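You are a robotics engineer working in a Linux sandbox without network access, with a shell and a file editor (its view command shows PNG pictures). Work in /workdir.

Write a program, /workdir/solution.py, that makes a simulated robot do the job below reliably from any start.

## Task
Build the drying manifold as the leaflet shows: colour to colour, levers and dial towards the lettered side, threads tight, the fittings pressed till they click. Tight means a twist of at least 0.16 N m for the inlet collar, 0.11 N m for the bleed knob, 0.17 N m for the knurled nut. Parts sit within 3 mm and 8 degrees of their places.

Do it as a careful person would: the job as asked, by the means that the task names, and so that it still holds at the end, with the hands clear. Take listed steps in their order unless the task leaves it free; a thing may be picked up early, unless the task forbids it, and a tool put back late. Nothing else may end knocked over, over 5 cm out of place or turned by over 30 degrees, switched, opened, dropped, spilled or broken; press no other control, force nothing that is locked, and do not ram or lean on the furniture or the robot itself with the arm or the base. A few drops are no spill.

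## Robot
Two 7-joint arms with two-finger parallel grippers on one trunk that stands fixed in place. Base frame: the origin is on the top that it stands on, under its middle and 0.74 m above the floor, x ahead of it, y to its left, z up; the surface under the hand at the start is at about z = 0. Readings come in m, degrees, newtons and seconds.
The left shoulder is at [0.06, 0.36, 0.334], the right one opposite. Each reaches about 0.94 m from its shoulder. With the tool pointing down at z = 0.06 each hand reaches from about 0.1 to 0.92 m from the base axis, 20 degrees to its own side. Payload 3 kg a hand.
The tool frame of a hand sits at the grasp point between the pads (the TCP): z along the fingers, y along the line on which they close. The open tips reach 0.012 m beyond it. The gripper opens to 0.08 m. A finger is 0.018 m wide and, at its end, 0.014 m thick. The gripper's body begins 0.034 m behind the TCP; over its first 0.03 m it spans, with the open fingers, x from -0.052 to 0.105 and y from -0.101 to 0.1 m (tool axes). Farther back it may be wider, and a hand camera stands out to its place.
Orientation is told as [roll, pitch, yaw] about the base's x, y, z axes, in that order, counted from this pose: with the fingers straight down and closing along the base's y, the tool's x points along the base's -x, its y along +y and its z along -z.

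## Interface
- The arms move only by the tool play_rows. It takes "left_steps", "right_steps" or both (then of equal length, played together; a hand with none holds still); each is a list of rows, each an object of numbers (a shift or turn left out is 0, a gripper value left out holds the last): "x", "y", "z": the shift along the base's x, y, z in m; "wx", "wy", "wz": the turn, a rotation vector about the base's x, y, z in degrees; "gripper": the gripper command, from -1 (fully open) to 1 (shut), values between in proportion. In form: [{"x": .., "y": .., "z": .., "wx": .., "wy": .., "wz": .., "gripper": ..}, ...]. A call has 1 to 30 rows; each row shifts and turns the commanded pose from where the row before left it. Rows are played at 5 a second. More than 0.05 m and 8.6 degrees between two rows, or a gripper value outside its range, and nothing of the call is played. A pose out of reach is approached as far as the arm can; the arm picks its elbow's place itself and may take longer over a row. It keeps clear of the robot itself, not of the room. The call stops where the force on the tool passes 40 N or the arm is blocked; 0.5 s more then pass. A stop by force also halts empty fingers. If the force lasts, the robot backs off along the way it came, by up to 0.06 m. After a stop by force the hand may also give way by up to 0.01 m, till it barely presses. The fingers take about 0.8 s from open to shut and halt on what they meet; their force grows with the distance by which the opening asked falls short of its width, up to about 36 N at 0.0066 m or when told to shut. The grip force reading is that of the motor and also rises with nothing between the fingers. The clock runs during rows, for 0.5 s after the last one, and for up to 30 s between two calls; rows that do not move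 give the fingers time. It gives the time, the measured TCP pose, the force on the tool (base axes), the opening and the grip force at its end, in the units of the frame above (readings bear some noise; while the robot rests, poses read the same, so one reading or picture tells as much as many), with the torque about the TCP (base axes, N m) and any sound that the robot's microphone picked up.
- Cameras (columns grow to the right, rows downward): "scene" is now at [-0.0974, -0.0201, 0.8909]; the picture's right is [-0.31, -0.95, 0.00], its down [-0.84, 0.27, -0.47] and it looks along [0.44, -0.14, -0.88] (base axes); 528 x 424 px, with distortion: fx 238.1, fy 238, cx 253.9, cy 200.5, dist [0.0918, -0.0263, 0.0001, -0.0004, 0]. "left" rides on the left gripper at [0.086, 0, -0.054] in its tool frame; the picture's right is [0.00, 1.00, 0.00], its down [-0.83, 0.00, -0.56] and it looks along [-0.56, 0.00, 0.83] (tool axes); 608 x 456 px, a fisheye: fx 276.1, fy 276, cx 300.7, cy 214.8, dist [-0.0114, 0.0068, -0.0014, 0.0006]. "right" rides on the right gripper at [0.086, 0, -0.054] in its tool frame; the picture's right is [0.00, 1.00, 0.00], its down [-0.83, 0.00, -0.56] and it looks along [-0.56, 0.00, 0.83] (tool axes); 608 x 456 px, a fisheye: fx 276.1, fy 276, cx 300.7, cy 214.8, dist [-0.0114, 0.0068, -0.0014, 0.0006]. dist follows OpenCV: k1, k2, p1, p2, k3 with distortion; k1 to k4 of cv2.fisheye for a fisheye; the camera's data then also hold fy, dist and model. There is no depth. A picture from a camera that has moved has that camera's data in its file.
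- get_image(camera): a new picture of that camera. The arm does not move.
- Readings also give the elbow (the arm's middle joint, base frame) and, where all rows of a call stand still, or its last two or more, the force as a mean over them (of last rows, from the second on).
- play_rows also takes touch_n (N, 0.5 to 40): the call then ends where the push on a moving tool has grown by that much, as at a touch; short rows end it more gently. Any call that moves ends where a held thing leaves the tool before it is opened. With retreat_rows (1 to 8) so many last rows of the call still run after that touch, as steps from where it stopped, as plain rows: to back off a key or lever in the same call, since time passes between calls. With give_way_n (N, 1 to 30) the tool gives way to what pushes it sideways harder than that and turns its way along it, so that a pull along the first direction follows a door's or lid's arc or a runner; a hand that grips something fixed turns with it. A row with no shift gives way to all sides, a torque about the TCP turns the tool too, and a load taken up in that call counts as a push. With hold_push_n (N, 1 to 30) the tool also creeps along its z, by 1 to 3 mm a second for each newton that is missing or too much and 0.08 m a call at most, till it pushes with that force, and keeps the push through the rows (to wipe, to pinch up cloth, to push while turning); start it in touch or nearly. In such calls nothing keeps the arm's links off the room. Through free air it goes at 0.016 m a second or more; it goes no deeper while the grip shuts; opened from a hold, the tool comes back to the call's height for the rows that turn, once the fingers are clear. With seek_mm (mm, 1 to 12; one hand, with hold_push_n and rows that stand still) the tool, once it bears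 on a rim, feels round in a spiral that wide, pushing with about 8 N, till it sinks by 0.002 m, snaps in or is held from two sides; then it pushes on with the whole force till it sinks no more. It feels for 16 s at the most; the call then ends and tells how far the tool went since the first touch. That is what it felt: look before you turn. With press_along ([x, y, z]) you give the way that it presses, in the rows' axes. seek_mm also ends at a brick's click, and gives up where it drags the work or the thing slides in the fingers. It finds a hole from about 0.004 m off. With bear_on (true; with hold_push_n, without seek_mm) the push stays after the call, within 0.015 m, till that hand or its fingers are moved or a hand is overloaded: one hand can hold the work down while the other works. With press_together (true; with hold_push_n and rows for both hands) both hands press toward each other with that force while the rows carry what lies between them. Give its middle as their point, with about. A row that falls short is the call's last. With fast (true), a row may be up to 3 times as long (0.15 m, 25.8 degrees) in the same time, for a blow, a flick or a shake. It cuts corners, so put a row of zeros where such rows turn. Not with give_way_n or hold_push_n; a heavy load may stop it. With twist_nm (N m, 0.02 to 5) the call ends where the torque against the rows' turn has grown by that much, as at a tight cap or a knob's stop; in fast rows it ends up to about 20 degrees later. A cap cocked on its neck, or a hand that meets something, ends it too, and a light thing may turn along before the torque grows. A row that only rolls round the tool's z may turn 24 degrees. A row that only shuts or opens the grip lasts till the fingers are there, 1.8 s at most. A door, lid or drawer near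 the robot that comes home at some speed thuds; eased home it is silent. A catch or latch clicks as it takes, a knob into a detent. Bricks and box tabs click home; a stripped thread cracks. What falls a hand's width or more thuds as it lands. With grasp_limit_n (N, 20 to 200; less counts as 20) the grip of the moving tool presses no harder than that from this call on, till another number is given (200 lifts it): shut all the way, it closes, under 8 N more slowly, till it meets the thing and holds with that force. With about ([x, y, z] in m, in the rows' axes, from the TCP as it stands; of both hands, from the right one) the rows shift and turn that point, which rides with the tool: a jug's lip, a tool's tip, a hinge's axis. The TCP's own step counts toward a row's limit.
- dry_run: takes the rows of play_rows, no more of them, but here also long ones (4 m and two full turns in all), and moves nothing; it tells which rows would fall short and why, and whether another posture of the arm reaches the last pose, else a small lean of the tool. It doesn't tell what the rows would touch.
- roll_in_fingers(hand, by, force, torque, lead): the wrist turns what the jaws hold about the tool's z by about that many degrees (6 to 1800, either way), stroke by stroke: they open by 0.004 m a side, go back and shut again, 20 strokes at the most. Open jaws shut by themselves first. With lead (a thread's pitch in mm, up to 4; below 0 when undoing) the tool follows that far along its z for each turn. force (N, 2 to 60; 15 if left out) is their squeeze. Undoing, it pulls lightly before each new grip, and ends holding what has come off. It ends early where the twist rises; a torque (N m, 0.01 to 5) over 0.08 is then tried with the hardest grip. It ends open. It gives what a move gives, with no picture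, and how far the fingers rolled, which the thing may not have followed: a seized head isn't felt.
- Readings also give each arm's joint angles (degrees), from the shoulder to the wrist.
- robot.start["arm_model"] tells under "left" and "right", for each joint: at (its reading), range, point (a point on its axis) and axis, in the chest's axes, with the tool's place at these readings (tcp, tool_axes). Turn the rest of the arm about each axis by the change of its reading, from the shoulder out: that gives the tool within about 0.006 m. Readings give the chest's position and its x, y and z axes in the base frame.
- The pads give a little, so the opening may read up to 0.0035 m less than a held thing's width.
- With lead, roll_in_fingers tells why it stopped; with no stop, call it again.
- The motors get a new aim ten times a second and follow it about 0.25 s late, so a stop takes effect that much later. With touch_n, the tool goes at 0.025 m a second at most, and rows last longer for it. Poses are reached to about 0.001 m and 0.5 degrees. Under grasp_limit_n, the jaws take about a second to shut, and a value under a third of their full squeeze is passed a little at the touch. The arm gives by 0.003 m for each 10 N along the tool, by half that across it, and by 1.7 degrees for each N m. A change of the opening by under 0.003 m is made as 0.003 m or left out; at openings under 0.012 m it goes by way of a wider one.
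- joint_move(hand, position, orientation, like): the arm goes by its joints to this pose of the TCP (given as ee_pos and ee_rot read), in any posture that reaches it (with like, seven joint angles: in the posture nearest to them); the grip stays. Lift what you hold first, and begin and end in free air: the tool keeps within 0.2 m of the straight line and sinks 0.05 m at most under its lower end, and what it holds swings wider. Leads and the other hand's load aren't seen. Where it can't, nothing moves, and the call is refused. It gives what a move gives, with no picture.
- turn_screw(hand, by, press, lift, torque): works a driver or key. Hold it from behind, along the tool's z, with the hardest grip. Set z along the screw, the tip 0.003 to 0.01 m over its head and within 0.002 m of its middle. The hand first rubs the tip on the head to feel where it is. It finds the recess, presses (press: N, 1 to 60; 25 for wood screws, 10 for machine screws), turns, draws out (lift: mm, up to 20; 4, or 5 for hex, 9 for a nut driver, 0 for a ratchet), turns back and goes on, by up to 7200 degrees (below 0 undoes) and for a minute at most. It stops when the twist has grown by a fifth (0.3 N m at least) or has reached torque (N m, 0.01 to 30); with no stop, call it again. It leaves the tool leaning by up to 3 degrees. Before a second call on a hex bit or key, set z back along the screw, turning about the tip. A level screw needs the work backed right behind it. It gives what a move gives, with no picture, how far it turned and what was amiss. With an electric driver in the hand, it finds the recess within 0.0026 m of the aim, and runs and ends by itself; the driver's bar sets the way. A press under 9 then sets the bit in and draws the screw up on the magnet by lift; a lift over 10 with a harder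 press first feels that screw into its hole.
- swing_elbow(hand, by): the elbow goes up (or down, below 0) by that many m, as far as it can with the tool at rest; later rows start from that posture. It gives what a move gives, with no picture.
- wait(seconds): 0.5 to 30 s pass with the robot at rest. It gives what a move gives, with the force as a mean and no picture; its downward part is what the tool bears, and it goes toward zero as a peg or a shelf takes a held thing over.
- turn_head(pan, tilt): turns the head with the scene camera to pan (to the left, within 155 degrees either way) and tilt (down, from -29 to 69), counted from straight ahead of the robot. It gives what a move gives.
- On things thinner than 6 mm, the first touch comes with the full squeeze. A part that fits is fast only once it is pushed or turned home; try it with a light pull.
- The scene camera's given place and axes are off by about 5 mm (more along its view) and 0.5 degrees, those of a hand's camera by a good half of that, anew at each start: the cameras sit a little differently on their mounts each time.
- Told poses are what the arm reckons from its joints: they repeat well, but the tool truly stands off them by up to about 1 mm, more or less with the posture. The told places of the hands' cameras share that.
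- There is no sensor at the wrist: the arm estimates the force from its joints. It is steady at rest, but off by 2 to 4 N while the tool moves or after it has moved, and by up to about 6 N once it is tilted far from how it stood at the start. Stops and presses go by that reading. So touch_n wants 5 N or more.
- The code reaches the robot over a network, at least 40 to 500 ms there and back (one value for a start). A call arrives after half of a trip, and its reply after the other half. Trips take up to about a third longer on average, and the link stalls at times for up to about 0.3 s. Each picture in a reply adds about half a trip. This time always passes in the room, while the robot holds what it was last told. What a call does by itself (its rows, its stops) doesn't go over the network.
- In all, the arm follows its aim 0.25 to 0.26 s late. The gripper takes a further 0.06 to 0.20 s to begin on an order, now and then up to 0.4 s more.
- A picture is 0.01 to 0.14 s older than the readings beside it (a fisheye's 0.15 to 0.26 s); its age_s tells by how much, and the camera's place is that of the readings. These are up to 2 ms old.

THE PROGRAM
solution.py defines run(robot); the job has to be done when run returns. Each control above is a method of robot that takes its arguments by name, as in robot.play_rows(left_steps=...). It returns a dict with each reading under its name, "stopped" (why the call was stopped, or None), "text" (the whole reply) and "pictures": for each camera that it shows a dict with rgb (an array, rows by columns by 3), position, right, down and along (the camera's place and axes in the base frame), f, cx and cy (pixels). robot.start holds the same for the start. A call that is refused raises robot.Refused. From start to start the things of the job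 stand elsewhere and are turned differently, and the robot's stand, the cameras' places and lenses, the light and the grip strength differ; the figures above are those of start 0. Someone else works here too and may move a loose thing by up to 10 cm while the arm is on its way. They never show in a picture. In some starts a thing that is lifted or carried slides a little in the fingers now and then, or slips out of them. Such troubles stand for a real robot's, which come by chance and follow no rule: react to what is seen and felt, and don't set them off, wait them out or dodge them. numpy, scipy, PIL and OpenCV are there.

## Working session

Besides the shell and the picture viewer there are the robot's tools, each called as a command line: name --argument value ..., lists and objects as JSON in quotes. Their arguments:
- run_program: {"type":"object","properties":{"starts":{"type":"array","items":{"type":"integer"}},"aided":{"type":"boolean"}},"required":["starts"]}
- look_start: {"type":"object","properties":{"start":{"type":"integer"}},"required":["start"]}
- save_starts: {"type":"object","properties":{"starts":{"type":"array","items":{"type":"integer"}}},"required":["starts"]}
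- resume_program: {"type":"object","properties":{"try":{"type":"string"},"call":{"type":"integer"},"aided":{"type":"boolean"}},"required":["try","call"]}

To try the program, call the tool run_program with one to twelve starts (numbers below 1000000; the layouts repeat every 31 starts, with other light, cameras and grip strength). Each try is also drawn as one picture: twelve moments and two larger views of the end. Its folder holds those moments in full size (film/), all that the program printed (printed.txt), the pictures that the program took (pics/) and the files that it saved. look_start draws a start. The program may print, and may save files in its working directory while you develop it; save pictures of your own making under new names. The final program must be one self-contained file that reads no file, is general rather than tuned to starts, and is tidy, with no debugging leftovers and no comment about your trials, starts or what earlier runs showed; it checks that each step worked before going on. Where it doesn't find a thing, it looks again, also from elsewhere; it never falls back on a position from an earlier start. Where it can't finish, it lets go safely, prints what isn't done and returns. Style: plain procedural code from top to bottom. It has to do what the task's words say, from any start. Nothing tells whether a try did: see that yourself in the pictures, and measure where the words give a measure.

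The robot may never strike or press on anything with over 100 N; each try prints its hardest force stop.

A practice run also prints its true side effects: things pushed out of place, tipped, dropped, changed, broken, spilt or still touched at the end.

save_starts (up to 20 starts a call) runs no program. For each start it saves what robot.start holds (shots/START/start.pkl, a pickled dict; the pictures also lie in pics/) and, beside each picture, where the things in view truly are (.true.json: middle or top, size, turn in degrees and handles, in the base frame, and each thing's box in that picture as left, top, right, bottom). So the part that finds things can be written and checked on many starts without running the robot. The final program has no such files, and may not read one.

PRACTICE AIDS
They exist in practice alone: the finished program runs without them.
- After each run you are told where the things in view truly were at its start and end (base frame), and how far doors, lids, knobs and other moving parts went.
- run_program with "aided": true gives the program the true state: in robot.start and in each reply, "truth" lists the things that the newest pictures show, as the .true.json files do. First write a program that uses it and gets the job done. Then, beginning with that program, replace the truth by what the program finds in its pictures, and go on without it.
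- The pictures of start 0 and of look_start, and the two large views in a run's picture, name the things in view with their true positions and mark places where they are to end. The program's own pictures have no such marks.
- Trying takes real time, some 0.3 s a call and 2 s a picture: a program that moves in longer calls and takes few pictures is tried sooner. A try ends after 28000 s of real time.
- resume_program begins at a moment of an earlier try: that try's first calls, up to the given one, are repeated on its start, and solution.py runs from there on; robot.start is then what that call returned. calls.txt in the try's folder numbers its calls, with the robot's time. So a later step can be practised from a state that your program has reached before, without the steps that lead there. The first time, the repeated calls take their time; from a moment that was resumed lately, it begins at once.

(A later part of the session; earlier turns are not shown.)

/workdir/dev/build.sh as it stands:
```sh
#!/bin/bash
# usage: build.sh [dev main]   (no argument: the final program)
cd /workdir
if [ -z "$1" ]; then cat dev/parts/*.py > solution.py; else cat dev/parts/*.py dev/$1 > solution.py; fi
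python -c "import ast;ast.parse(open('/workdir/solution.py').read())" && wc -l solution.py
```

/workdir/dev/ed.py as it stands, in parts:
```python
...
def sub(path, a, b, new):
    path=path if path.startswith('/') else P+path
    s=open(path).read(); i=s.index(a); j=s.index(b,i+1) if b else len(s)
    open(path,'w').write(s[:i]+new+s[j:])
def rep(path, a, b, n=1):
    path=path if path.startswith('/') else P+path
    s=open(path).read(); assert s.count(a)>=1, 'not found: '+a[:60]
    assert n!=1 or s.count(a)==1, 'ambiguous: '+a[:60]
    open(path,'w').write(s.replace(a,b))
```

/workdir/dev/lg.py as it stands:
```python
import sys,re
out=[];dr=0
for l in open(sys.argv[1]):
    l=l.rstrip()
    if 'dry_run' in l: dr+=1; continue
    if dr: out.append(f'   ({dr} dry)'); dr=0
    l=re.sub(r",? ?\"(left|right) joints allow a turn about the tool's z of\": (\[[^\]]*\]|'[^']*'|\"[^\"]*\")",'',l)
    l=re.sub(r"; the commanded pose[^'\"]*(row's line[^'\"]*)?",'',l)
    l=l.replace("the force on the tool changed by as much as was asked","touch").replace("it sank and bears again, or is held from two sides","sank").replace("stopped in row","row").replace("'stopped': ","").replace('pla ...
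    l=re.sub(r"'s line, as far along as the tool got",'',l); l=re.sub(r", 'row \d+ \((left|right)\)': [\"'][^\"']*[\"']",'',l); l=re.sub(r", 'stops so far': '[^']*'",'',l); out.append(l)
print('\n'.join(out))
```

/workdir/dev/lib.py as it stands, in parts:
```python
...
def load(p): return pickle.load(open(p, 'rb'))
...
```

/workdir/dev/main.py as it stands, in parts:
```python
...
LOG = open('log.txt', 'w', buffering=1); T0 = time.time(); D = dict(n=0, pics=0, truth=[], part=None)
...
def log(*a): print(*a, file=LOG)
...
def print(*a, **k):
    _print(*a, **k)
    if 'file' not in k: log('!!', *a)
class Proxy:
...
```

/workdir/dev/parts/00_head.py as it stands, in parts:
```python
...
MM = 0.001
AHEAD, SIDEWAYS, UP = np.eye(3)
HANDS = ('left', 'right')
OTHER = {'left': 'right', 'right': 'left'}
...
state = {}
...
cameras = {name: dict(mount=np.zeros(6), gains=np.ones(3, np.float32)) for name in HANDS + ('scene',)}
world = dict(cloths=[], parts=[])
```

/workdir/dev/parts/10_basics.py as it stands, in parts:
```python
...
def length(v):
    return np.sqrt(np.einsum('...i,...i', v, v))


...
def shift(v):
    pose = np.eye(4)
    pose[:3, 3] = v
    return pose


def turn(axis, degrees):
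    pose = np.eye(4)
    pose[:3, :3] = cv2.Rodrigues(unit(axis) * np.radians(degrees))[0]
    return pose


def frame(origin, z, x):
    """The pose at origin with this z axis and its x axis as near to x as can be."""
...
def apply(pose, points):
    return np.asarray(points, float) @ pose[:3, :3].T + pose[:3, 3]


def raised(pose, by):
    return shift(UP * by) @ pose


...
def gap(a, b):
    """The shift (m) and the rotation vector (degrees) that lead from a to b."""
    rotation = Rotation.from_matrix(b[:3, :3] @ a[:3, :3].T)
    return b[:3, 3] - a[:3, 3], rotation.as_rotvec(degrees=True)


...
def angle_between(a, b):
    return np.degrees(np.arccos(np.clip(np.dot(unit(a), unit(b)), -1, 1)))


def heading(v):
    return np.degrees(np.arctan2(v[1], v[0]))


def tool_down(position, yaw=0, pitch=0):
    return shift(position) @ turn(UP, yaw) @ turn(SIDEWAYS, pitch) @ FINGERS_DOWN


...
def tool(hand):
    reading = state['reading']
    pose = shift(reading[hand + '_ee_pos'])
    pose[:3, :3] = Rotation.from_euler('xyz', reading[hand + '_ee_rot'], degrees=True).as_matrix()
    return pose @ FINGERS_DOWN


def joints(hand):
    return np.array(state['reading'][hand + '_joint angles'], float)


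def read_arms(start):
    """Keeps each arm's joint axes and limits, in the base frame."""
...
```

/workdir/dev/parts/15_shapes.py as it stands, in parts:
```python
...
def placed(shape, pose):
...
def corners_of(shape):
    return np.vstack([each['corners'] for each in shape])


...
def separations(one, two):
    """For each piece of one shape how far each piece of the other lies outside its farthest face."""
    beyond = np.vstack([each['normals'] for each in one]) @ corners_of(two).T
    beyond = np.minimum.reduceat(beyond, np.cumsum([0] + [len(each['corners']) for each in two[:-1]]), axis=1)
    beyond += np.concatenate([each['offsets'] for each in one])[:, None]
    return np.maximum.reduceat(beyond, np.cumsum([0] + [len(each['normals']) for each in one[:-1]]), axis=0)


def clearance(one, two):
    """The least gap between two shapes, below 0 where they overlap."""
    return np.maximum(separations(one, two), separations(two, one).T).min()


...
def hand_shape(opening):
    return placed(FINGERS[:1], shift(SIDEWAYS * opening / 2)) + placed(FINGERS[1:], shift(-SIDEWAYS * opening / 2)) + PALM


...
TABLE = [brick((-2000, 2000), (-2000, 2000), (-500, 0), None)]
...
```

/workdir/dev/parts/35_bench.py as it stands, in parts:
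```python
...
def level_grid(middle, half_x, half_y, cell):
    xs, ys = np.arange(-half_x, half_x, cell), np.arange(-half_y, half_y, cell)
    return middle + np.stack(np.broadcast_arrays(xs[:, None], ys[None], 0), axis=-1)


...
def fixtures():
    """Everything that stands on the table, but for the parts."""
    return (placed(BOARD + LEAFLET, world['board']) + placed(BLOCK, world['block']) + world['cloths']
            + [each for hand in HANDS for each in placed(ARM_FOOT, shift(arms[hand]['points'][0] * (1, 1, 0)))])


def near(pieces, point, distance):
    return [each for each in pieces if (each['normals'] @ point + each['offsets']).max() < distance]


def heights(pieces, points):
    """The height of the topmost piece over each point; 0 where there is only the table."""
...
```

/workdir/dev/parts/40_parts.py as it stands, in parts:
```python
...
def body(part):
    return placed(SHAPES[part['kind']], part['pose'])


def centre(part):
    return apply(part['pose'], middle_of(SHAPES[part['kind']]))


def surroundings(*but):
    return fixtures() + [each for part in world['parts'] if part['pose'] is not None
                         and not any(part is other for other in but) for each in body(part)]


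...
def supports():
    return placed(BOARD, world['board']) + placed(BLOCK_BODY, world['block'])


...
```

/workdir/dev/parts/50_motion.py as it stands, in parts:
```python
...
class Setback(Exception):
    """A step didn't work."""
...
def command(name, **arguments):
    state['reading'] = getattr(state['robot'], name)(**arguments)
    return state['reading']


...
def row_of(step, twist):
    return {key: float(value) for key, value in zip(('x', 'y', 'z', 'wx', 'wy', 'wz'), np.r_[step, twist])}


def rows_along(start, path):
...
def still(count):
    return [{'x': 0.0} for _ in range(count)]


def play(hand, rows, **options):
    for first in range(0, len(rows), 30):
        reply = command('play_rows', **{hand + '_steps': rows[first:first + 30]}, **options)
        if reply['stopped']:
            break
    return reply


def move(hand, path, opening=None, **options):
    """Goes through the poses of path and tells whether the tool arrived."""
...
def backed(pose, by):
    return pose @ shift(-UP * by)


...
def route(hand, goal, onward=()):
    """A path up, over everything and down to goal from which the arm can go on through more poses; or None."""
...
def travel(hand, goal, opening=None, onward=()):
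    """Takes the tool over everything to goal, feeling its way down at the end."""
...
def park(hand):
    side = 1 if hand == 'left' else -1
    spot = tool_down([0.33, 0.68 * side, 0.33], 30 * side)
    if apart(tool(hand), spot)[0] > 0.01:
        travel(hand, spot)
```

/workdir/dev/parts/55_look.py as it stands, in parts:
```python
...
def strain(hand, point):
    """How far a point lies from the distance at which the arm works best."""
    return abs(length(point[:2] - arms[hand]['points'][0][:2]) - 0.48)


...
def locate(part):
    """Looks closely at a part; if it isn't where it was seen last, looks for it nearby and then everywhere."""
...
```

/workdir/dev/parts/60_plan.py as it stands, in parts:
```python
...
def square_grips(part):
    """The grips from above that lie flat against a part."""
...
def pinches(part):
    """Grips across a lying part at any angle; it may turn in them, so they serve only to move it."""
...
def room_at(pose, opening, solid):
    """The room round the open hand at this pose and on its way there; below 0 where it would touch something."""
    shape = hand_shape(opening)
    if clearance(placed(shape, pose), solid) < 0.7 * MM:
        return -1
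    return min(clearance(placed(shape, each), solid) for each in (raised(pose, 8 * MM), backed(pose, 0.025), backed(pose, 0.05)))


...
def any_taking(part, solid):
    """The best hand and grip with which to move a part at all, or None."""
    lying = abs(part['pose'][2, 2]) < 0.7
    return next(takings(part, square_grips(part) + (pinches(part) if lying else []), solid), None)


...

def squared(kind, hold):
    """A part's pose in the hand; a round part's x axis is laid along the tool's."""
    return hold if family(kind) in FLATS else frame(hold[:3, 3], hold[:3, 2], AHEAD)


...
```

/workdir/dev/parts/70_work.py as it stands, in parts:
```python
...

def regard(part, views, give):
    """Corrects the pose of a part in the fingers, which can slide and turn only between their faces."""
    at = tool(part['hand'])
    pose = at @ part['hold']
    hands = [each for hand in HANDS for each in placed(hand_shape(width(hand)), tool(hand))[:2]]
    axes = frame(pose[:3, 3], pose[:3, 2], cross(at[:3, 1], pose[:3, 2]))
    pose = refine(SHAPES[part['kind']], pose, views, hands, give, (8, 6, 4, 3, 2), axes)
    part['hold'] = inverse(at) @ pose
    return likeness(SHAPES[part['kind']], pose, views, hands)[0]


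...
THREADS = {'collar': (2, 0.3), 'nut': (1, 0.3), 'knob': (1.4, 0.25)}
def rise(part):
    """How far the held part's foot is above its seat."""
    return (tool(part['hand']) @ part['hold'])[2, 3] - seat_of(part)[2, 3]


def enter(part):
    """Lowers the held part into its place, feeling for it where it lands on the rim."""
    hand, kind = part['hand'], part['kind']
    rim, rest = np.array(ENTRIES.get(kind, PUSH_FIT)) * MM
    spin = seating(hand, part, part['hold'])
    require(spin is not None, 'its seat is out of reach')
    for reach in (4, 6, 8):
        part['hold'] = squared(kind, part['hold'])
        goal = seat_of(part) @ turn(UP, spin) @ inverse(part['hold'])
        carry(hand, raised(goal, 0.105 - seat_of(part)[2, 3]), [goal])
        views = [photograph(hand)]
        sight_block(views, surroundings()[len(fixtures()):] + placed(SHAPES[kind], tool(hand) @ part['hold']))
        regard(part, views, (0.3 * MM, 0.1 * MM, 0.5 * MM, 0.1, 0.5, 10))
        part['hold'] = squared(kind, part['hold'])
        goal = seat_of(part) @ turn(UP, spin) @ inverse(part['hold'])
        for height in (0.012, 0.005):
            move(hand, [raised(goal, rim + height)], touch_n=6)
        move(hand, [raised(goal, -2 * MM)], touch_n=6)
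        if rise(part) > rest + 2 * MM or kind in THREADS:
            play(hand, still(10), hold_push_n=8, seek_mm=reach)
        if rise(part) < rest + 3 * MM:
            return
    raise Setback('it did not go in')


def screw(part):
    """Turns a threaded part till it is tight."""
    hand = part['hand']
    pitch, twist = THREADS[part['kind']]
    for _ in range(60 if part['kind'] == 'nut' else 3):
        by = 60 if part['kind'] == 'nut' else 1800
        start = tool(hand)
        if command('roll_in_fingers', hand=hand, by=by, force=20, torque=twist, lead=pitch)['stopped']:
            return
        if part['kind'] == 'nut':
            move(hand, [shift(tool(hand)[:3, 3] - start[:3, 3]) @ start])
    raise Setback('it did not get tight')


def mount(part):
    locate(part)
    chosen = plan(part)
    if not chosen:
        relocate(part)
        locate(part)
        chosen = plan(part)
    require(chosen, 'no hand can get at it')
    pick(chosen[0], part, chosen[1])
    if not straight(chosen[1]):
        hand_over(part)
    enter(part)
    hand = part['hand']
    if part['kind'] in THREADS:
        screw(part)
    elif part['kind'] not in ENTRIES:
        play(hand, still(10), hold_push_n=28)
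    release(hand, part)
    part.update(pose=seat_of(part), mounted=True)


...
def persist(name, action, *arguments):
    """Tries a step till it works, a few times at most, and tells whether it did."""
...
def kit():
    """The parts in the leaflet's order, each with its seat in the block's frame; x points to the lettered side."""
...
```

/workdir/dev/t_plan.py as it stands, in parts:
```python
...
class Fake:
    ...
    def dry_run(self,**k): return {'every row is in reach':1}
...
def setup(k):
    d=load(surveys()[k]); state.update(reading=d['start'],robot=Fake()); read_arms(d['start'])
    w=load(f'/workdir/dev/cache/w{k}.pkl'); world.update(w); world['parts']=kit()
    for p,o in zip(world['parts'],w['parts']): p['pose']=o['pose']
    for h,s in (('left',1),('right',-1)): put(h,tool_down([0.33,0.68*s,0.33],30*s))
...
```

View /tmp/a.png

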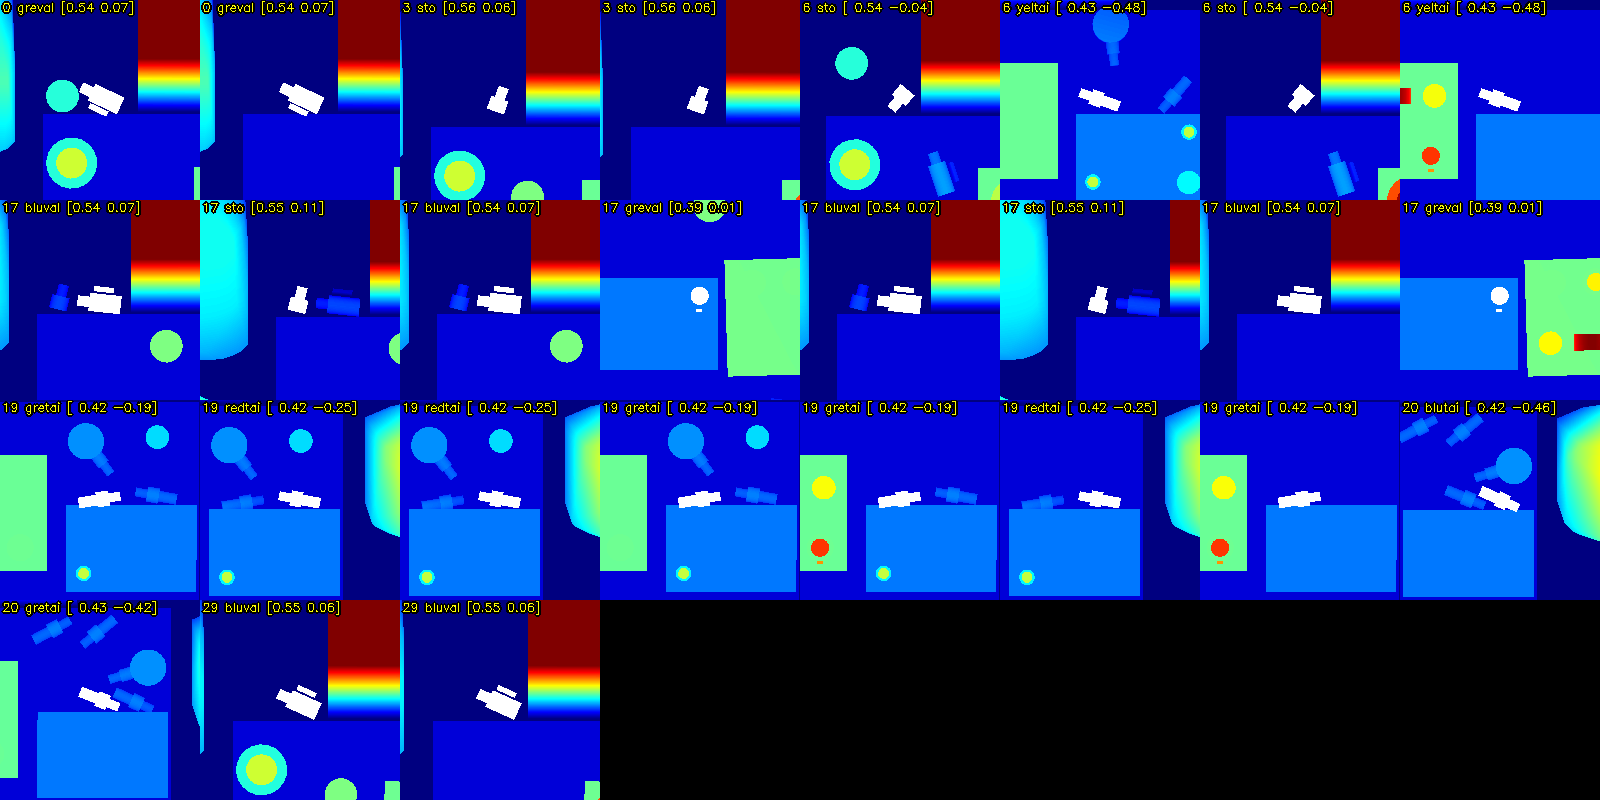

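```bash
cd /workdir && export OMP_NUM_THREADS=1 OPENBLAS_NUM_THREADS=1 && cat > /tmp/t.py <<'E'
src=open('/workdir/dev/t_plan.py').read().split("if __name__")[0]; exec(src)
for k,kind in ((6,'yellow tail'),(19,'green tail'),(3,'stopper'),(29,'blue valve')):
    setup(k); p=[q for q in world['parts'] if q['kind']==kind and (kind!='stopper' or centre(q)[0]>.5)][0]
    solid=near(fixtures(),centre(p),.25)+TABLE
    print(k,kind,centre(p),p['pose'][:3,2],'board',world['board'][:3,3],heading(world['board'][:3,0]))
    res=[]
    for g in pinches(p)+square_grips(p):
        pose=p['pose']@g['pose']; op=g['width']+.005
        tips=apply(pose,corners_of(hand_shape(op)[:2])); lift=max(0,(heights(supports(),tips)+1.5*MM-tips[:,2]).max())
        goal=raised(pose,lift); H=placed(hand_shape(op),goal)
        S=np.maximum(separations(H,solid),separations(solid,H).T); i,j=np.unravel_index(S.argmin(),S.shape)
        if lift<.013: res.append((S.min()*1000,room_at(goal,op,solid)*1000,clearance(H,body(p))*1000,lift*1000,g['width']*1000,g['risk'],heading(goal[:3,0]),angle_between(goal[:3,2],-UP),i,j))
    res.sort(reverse=True); print(np.array(res[:6]).round(1))
E
python /tmp/t.py
```

```text
6 yellow tail [ 0.43 -0.48  0.02] [-0.34 -0.94 -0.  ] board [ 0.36 -0.28  0.01] 0.015488648867216995
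[[    0.3 -1000.      1.1     7.     18.7     6.9  -135.     15.      0.      3. ]
 [    0.3 -1000.      1.1     7.     18.7     6.9    45.     15.      1.      3. ]
 [   -0.9 -1000.      2.4     7.9    46.6     4.8   165.     30.      0.      3. ]
 [   -1.8 -1000.     -1.9     7.     41.      5.4  -180.     15.      0.      1. ]
 [   -2.1 -1000.      1.6     7.     28.2     6.8    30.     15.      1.      1. ]
 [   -2.1 -1000.      1.6     7.     28.2     6.8  -150.     15.      0.      1. ]]
19 green tail [ 0.42 -0.19  0.02] [-0.17  0.98  0.07] board [0.36 0.02 0.01] -0.017749823975534866
[[  1.5   3.8   2.8   7.4  48.    5.  180.   15.    1.    0. ]
 [  1.5   3.8   2.8   7.4  48.    5.   -0.   15.    0.    0. ]
 [  1.5   6.8   2.8   5.5  48.    5.   -0.    0.    0.    0. ]
 [  1.5   6.8   2.8   5.5  48.    5.  180.    0.    1.    0. ]
 [  1.5   4.2   2.8   7.4  48.    5.  180.   15.    1.    0. ]
 [  1.5   2.1  -1.3   7.4  23.8   6.2 -15.   15.    0.    0. ]]
3 stopper [0.56 0.06 0.01] [-0.94  0.33 -0.  ] board [ 0.36 -0.18  0.01] -0.10120671991545775
[[   -2.2 -1000.      1.6     6.4    29.3     6.2  -120.     45.      2.      9. ]
 [   -3.2 -1000.      2.5     9.8    29.1     4.8  -105.     15.      0.      0. ]
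 [   -4.5 -1000.      2.5     9.8    29.1     4.8    75.     15.      4.      9. ]
 [   -4.6 -1000.      2.6    12.6    32.      3.    -90.      0.      5.      2. ]
 [   -4.7 -1000.      2.6    12.6    32.      3.     90.      0.      3.      2. ]
 [   -5.  -1000.      1.7    12.6    31.      3.8   -90.      0.      5.      2. ]]
29 blue valve [0.55 0.06 0.01] [-0.41 -0.91  0.  ] board [ 0.36 -0.18  0.01] -0.025025314392220905
[[    1.5     4.5     2.1    12.5    22.      8.8   -90.      0.      0.      0. ]
 [    1.4     3.6     2.8    12.5    34.      5.    -90.      0.      5.      2. ]
 [    1.4     3.6     2.8    12.5    34.      5.     90.      0.      3.      2. ]
 [    1.      1.      1.7    12.5    24.3     7.8   120.      0.      3.      2. ]
 [    0.7 -1000.      1.9    12.5    35.2     6.2   165.      0.      3.      2. ]
 [    0.6 -1000.      2.1    12.5    28.      6.4   -90.      0.      5.      2. ]]
```

```bash
cd /workdir && cat dev/ed.py
python - <<'E'
exec(open('/workdir/dev/ed.py').read())
sub('70_work.py','def screw(part):','def mount(part):','''def screw(part):
    """Turns a threaded part in short strokes, which clear its neighbours, till it is tight."""
    hand = part['hand']
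    pitch, twist = THREADS[part['kind']]
    shut, wide = ([{'gripper': 1 - (part['width'] + extra * MM) / 0.04}] for extra in (-3, 6))
    forth, back = [{'wz': -20.0}] * 4, [{'wz': 20.0}] * 4
    stroke = wide + back + [{'z': -pitch * MM * 80 / 360}] + shut + forth
    neutral = tool(hand)
    play(hand, forth[:2])
    for _ in range(20):
        if play(hand, stroke * 2, twist_nm=twist)['stopped']:
            play(hand, wide + rows_along(tool(hand), [frame(tool(hand)[:3, 3], -UP, neutral[:3, 0]) @ turn(UP, -40)]))
            if command('roll_in_fingers', hand=hand, by=60, force=20, torque=twist, lead=pitch)['stopped']:
                return
            play(hand, rows_along(tool(hand), [frame(tool(hand)[:3, 3], -UP, neutral[:3, 0]) @ turn(UP, 40)]))
    raise Setback('it did not get tight')


''')
rep('70_work.py',"""        if rise(part) > rest + 2 * MM or kind in THREADS:
            play(hand, still(10), hold_push_n=8, seek_mm=reach)
        if rise(part) < rest + 3 * MM:
            return
""","""        play(hand, still(5), hold_push_n=7)
        if rise(part) > (rim + rest) / 2:
            play(hand, still(10), hold_push_n=8, seek_mm=reach)
        if rise(part) < (rim + rest) / 2:
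            return
""")
rep('70_work.py',"def regard(part, views, give):",'''def drag(part):
    """Draws a part that no grip reaches towards the open, under the shut fingers' tips."""
    hand, start, step = dragging(part)
    park(OTHER[hand])
    travel(hand, raised(start, 0.03), 0, [start, shift(step) @ start])
    move(hand, [raised(start, 6 * MM)], touch_n=6)
    move(hand, [raised(start, -6 * MM)], touch_n=5)
    play(hand, [row_of(step / 8, 0 * UP) for _ in range(8)] + still(2), hold_push_n=5, press_along=[0, 0, -1])
    move(hand, [raised(tool(hand), 0.05)])
    part.update(last=centre(part) + 0.6 * step, pose=None)


def regard(part, views, give):''')
rep('60_plan.py',"def squared(kind, hold):",'''def dragging(part):
    """The hand, its pose on top of a part and the step that draws the part farthest from its neighbours."""
    shape, solid = body(part), near(surroundings(part), centre(part), 0.25) + TABLE
    grid = level_grid(centre(part), 0.12, 0.12, 4 * MM)
    above = heights(solid, grid) - corners_of(shape)[:, 2].min()
    walls, tall = grid[above > 3 * MM][:, :2], np.minimum(above[above > 3 * MM], 0.1)
    top = np.r_[shape[0]['corners'].mean(axis=0)[:2], corners_of(shape)[:, 2].max()]
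    ends = np.array([each['corners'].mean(axis=0) for each in shape])

    def freedom(step):
        return min((length((ends + step * by)[:, None, :2] - walls) - 0.4 * tall).min(initial=0.1) + 0.03 * (1 - by)
                   for by in (0.3, 0.6, 1))

    steps = sorted((turn(UP, way)[:3, 0] * 0.035 for way in range(0, 360, 15)), key=freedom, reverse=True)
    for step, lean, yaw in itertools.product(steps[:8], (0, 15, -15, 30, -30), (90, -90, 60, -60, 120, -120, 0, 180)):
        start = tool_down(top - 0.2 * step, heading(step) + yaw, lean) @ shift(-12 * MM * UP)
        if min(clearance(placed(hand_shape(0), shift(step * by) @ start), solid) for by in (0, 0.5, 1)) > 0.5 * MM:
            for hand in sorted(HANDS, key=lambda hand: strain(hand, top)):
                if route(hand, raised(start, 0.03), [start, shift(step) @ start]):
                    return hand, start, step
    raise Setback('no hand can get at it')


def squared(kind, hold):''')
E
cat > dev/exp1.py <<'E'
exec(open('/workdir/dev/main.py').read().split("_run = run")[0])
def which(start):
    for k in range(31):
        s = pickle.load(open(f'/workdir/shots/{k}/start.pkl', 'rb'))
        if np.allclose(s['left_ee_pos'], start['left_ee_pos'], atol=3e-4) and np.allclose(s['right_ee_pos'], start['right_ee_pos'], atol=3e-4): return k
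def from_cache(k):
    c = pickle.load(open(f'/workdir/dev/cache/{k}.pkl', 'rb')); cameras.update(c['cameras'])
    w = pickle.load(open(f'/workdir/dev/cache/w{k}.pkl', 'rb')); world.update(w); world['parts'] = kit()
    for p, o in zip(world['parts'], w['parts']): p['pose'] = o['pose']
def run(robot):
    robot = Proxy(robot); k = which(robot.start); log('layout', k)
    state.update(robot=robot, reading=robot.start); read_arms(robot.start); world['parts'] = kit()
    for hand in HANDS:
        move(hand, [raised(tool(hand), max(0, 0.33 - tool(hand)[2, 3]))]); park(hand)
    log('parked', joints('left'), joints('right'))
    from_cache(k)
    P = world['parts']
    if k in (9, 13):
        for i in ((2, 3, 5) if k == 9 else (0, 1, 2, 3)): persist(P[i]['kind'], mount, P[i])
        log('== end', time.time() - T0, state['reading']['t'])
    elif k in (1, 2, 4):
        rng = np.random.default_rng(k); out = []
        while time.time() - T0 < 400:
            hand = HANDS[len(out) % 2]; s = 1 if hand == 'left' else -1
            pos = [rng.uniform(0.08, 0.4), s * rng.uniform(-0.5, 0.5), 0.02]
            goal = tool_down(pos, rng.uniform(0, 360), rng.choice([0, 0, 0, 15, -15, 30, -30, 45, -45]))
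            path = route(hand, backed(goal, 0.05), [goal])
            if path:
                path = path + [goal]
                r = robot.r.dry_run(**{hand + '_steps': [row_of(*gap(a, b)) for a, b in zip([tool(hand)] + path, path)]})
                out.append((hand, path, r['text']))
        pickle.dump(dict(out=out, start=robot.start, reading=state['reading']), open('reach.pkl', 'wb'))
    else:
        names = {0: ['green valve'], 3: ['stopper'], 6: ['stopper', 'yellow tail'], 19: ['red tail', 'green tail'], 20: ['blue tail'], 29: ['blue valve'], 17: ['blue valve', 'stopper']}[k]
        for n in names:
            p = max((q for q in P if q['kind'] == n), key=lambda q: centre(q)[0])
            for _ in range(3):
                if time.time() - T0 > 450: break
                try:
                    locate(p); t = any_taking(p, surroundings(p)); log(n, 'taking', t and t[1]['cost'])
                    if t and t[1]['cost'] < 6: break
                    h, s, st = dragging(p); log('drag', h, s[:3, 3] * 1000, 'yaw', heading(s[:3, 0]), 'lean', angle_between(s[:3, 2], -UP), 'step', st * 1000)
                    drag(p); park(h)
                except Setback as e: log('!!', e)
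E
dev/build.sh exp1.py; (for i in $(seq 1 60); do top -b -n1 | head -14 | tail -9 | awk '{print $9,$12}' | tr '\n' ';'; echo; sleep 10; done > /tmp/top.txt 2>&1 &)
```

```text
P='/workdir/dev/parts/'
def sub(path, a, b, new):
    path=path if path.startswith('/') else P+path
    s=open(path).read(); i=s.index(a); j=s.index(b,i+1) if b else len(s)
    open(path,'w').write(s[:i]+new+s[j:])
def rep(path, a, b, n=1):
    path=path if path.startswith('/') else P+path
    s=open(path).read(); assert s.count(a)>=1, 'not found: '+a[:60]
    assert n!=1 or s.count(a)==1, 'ambiguous: '+a[:60]
    open(path,'w').write(s.replace(a,b))
1557 solution.py
```

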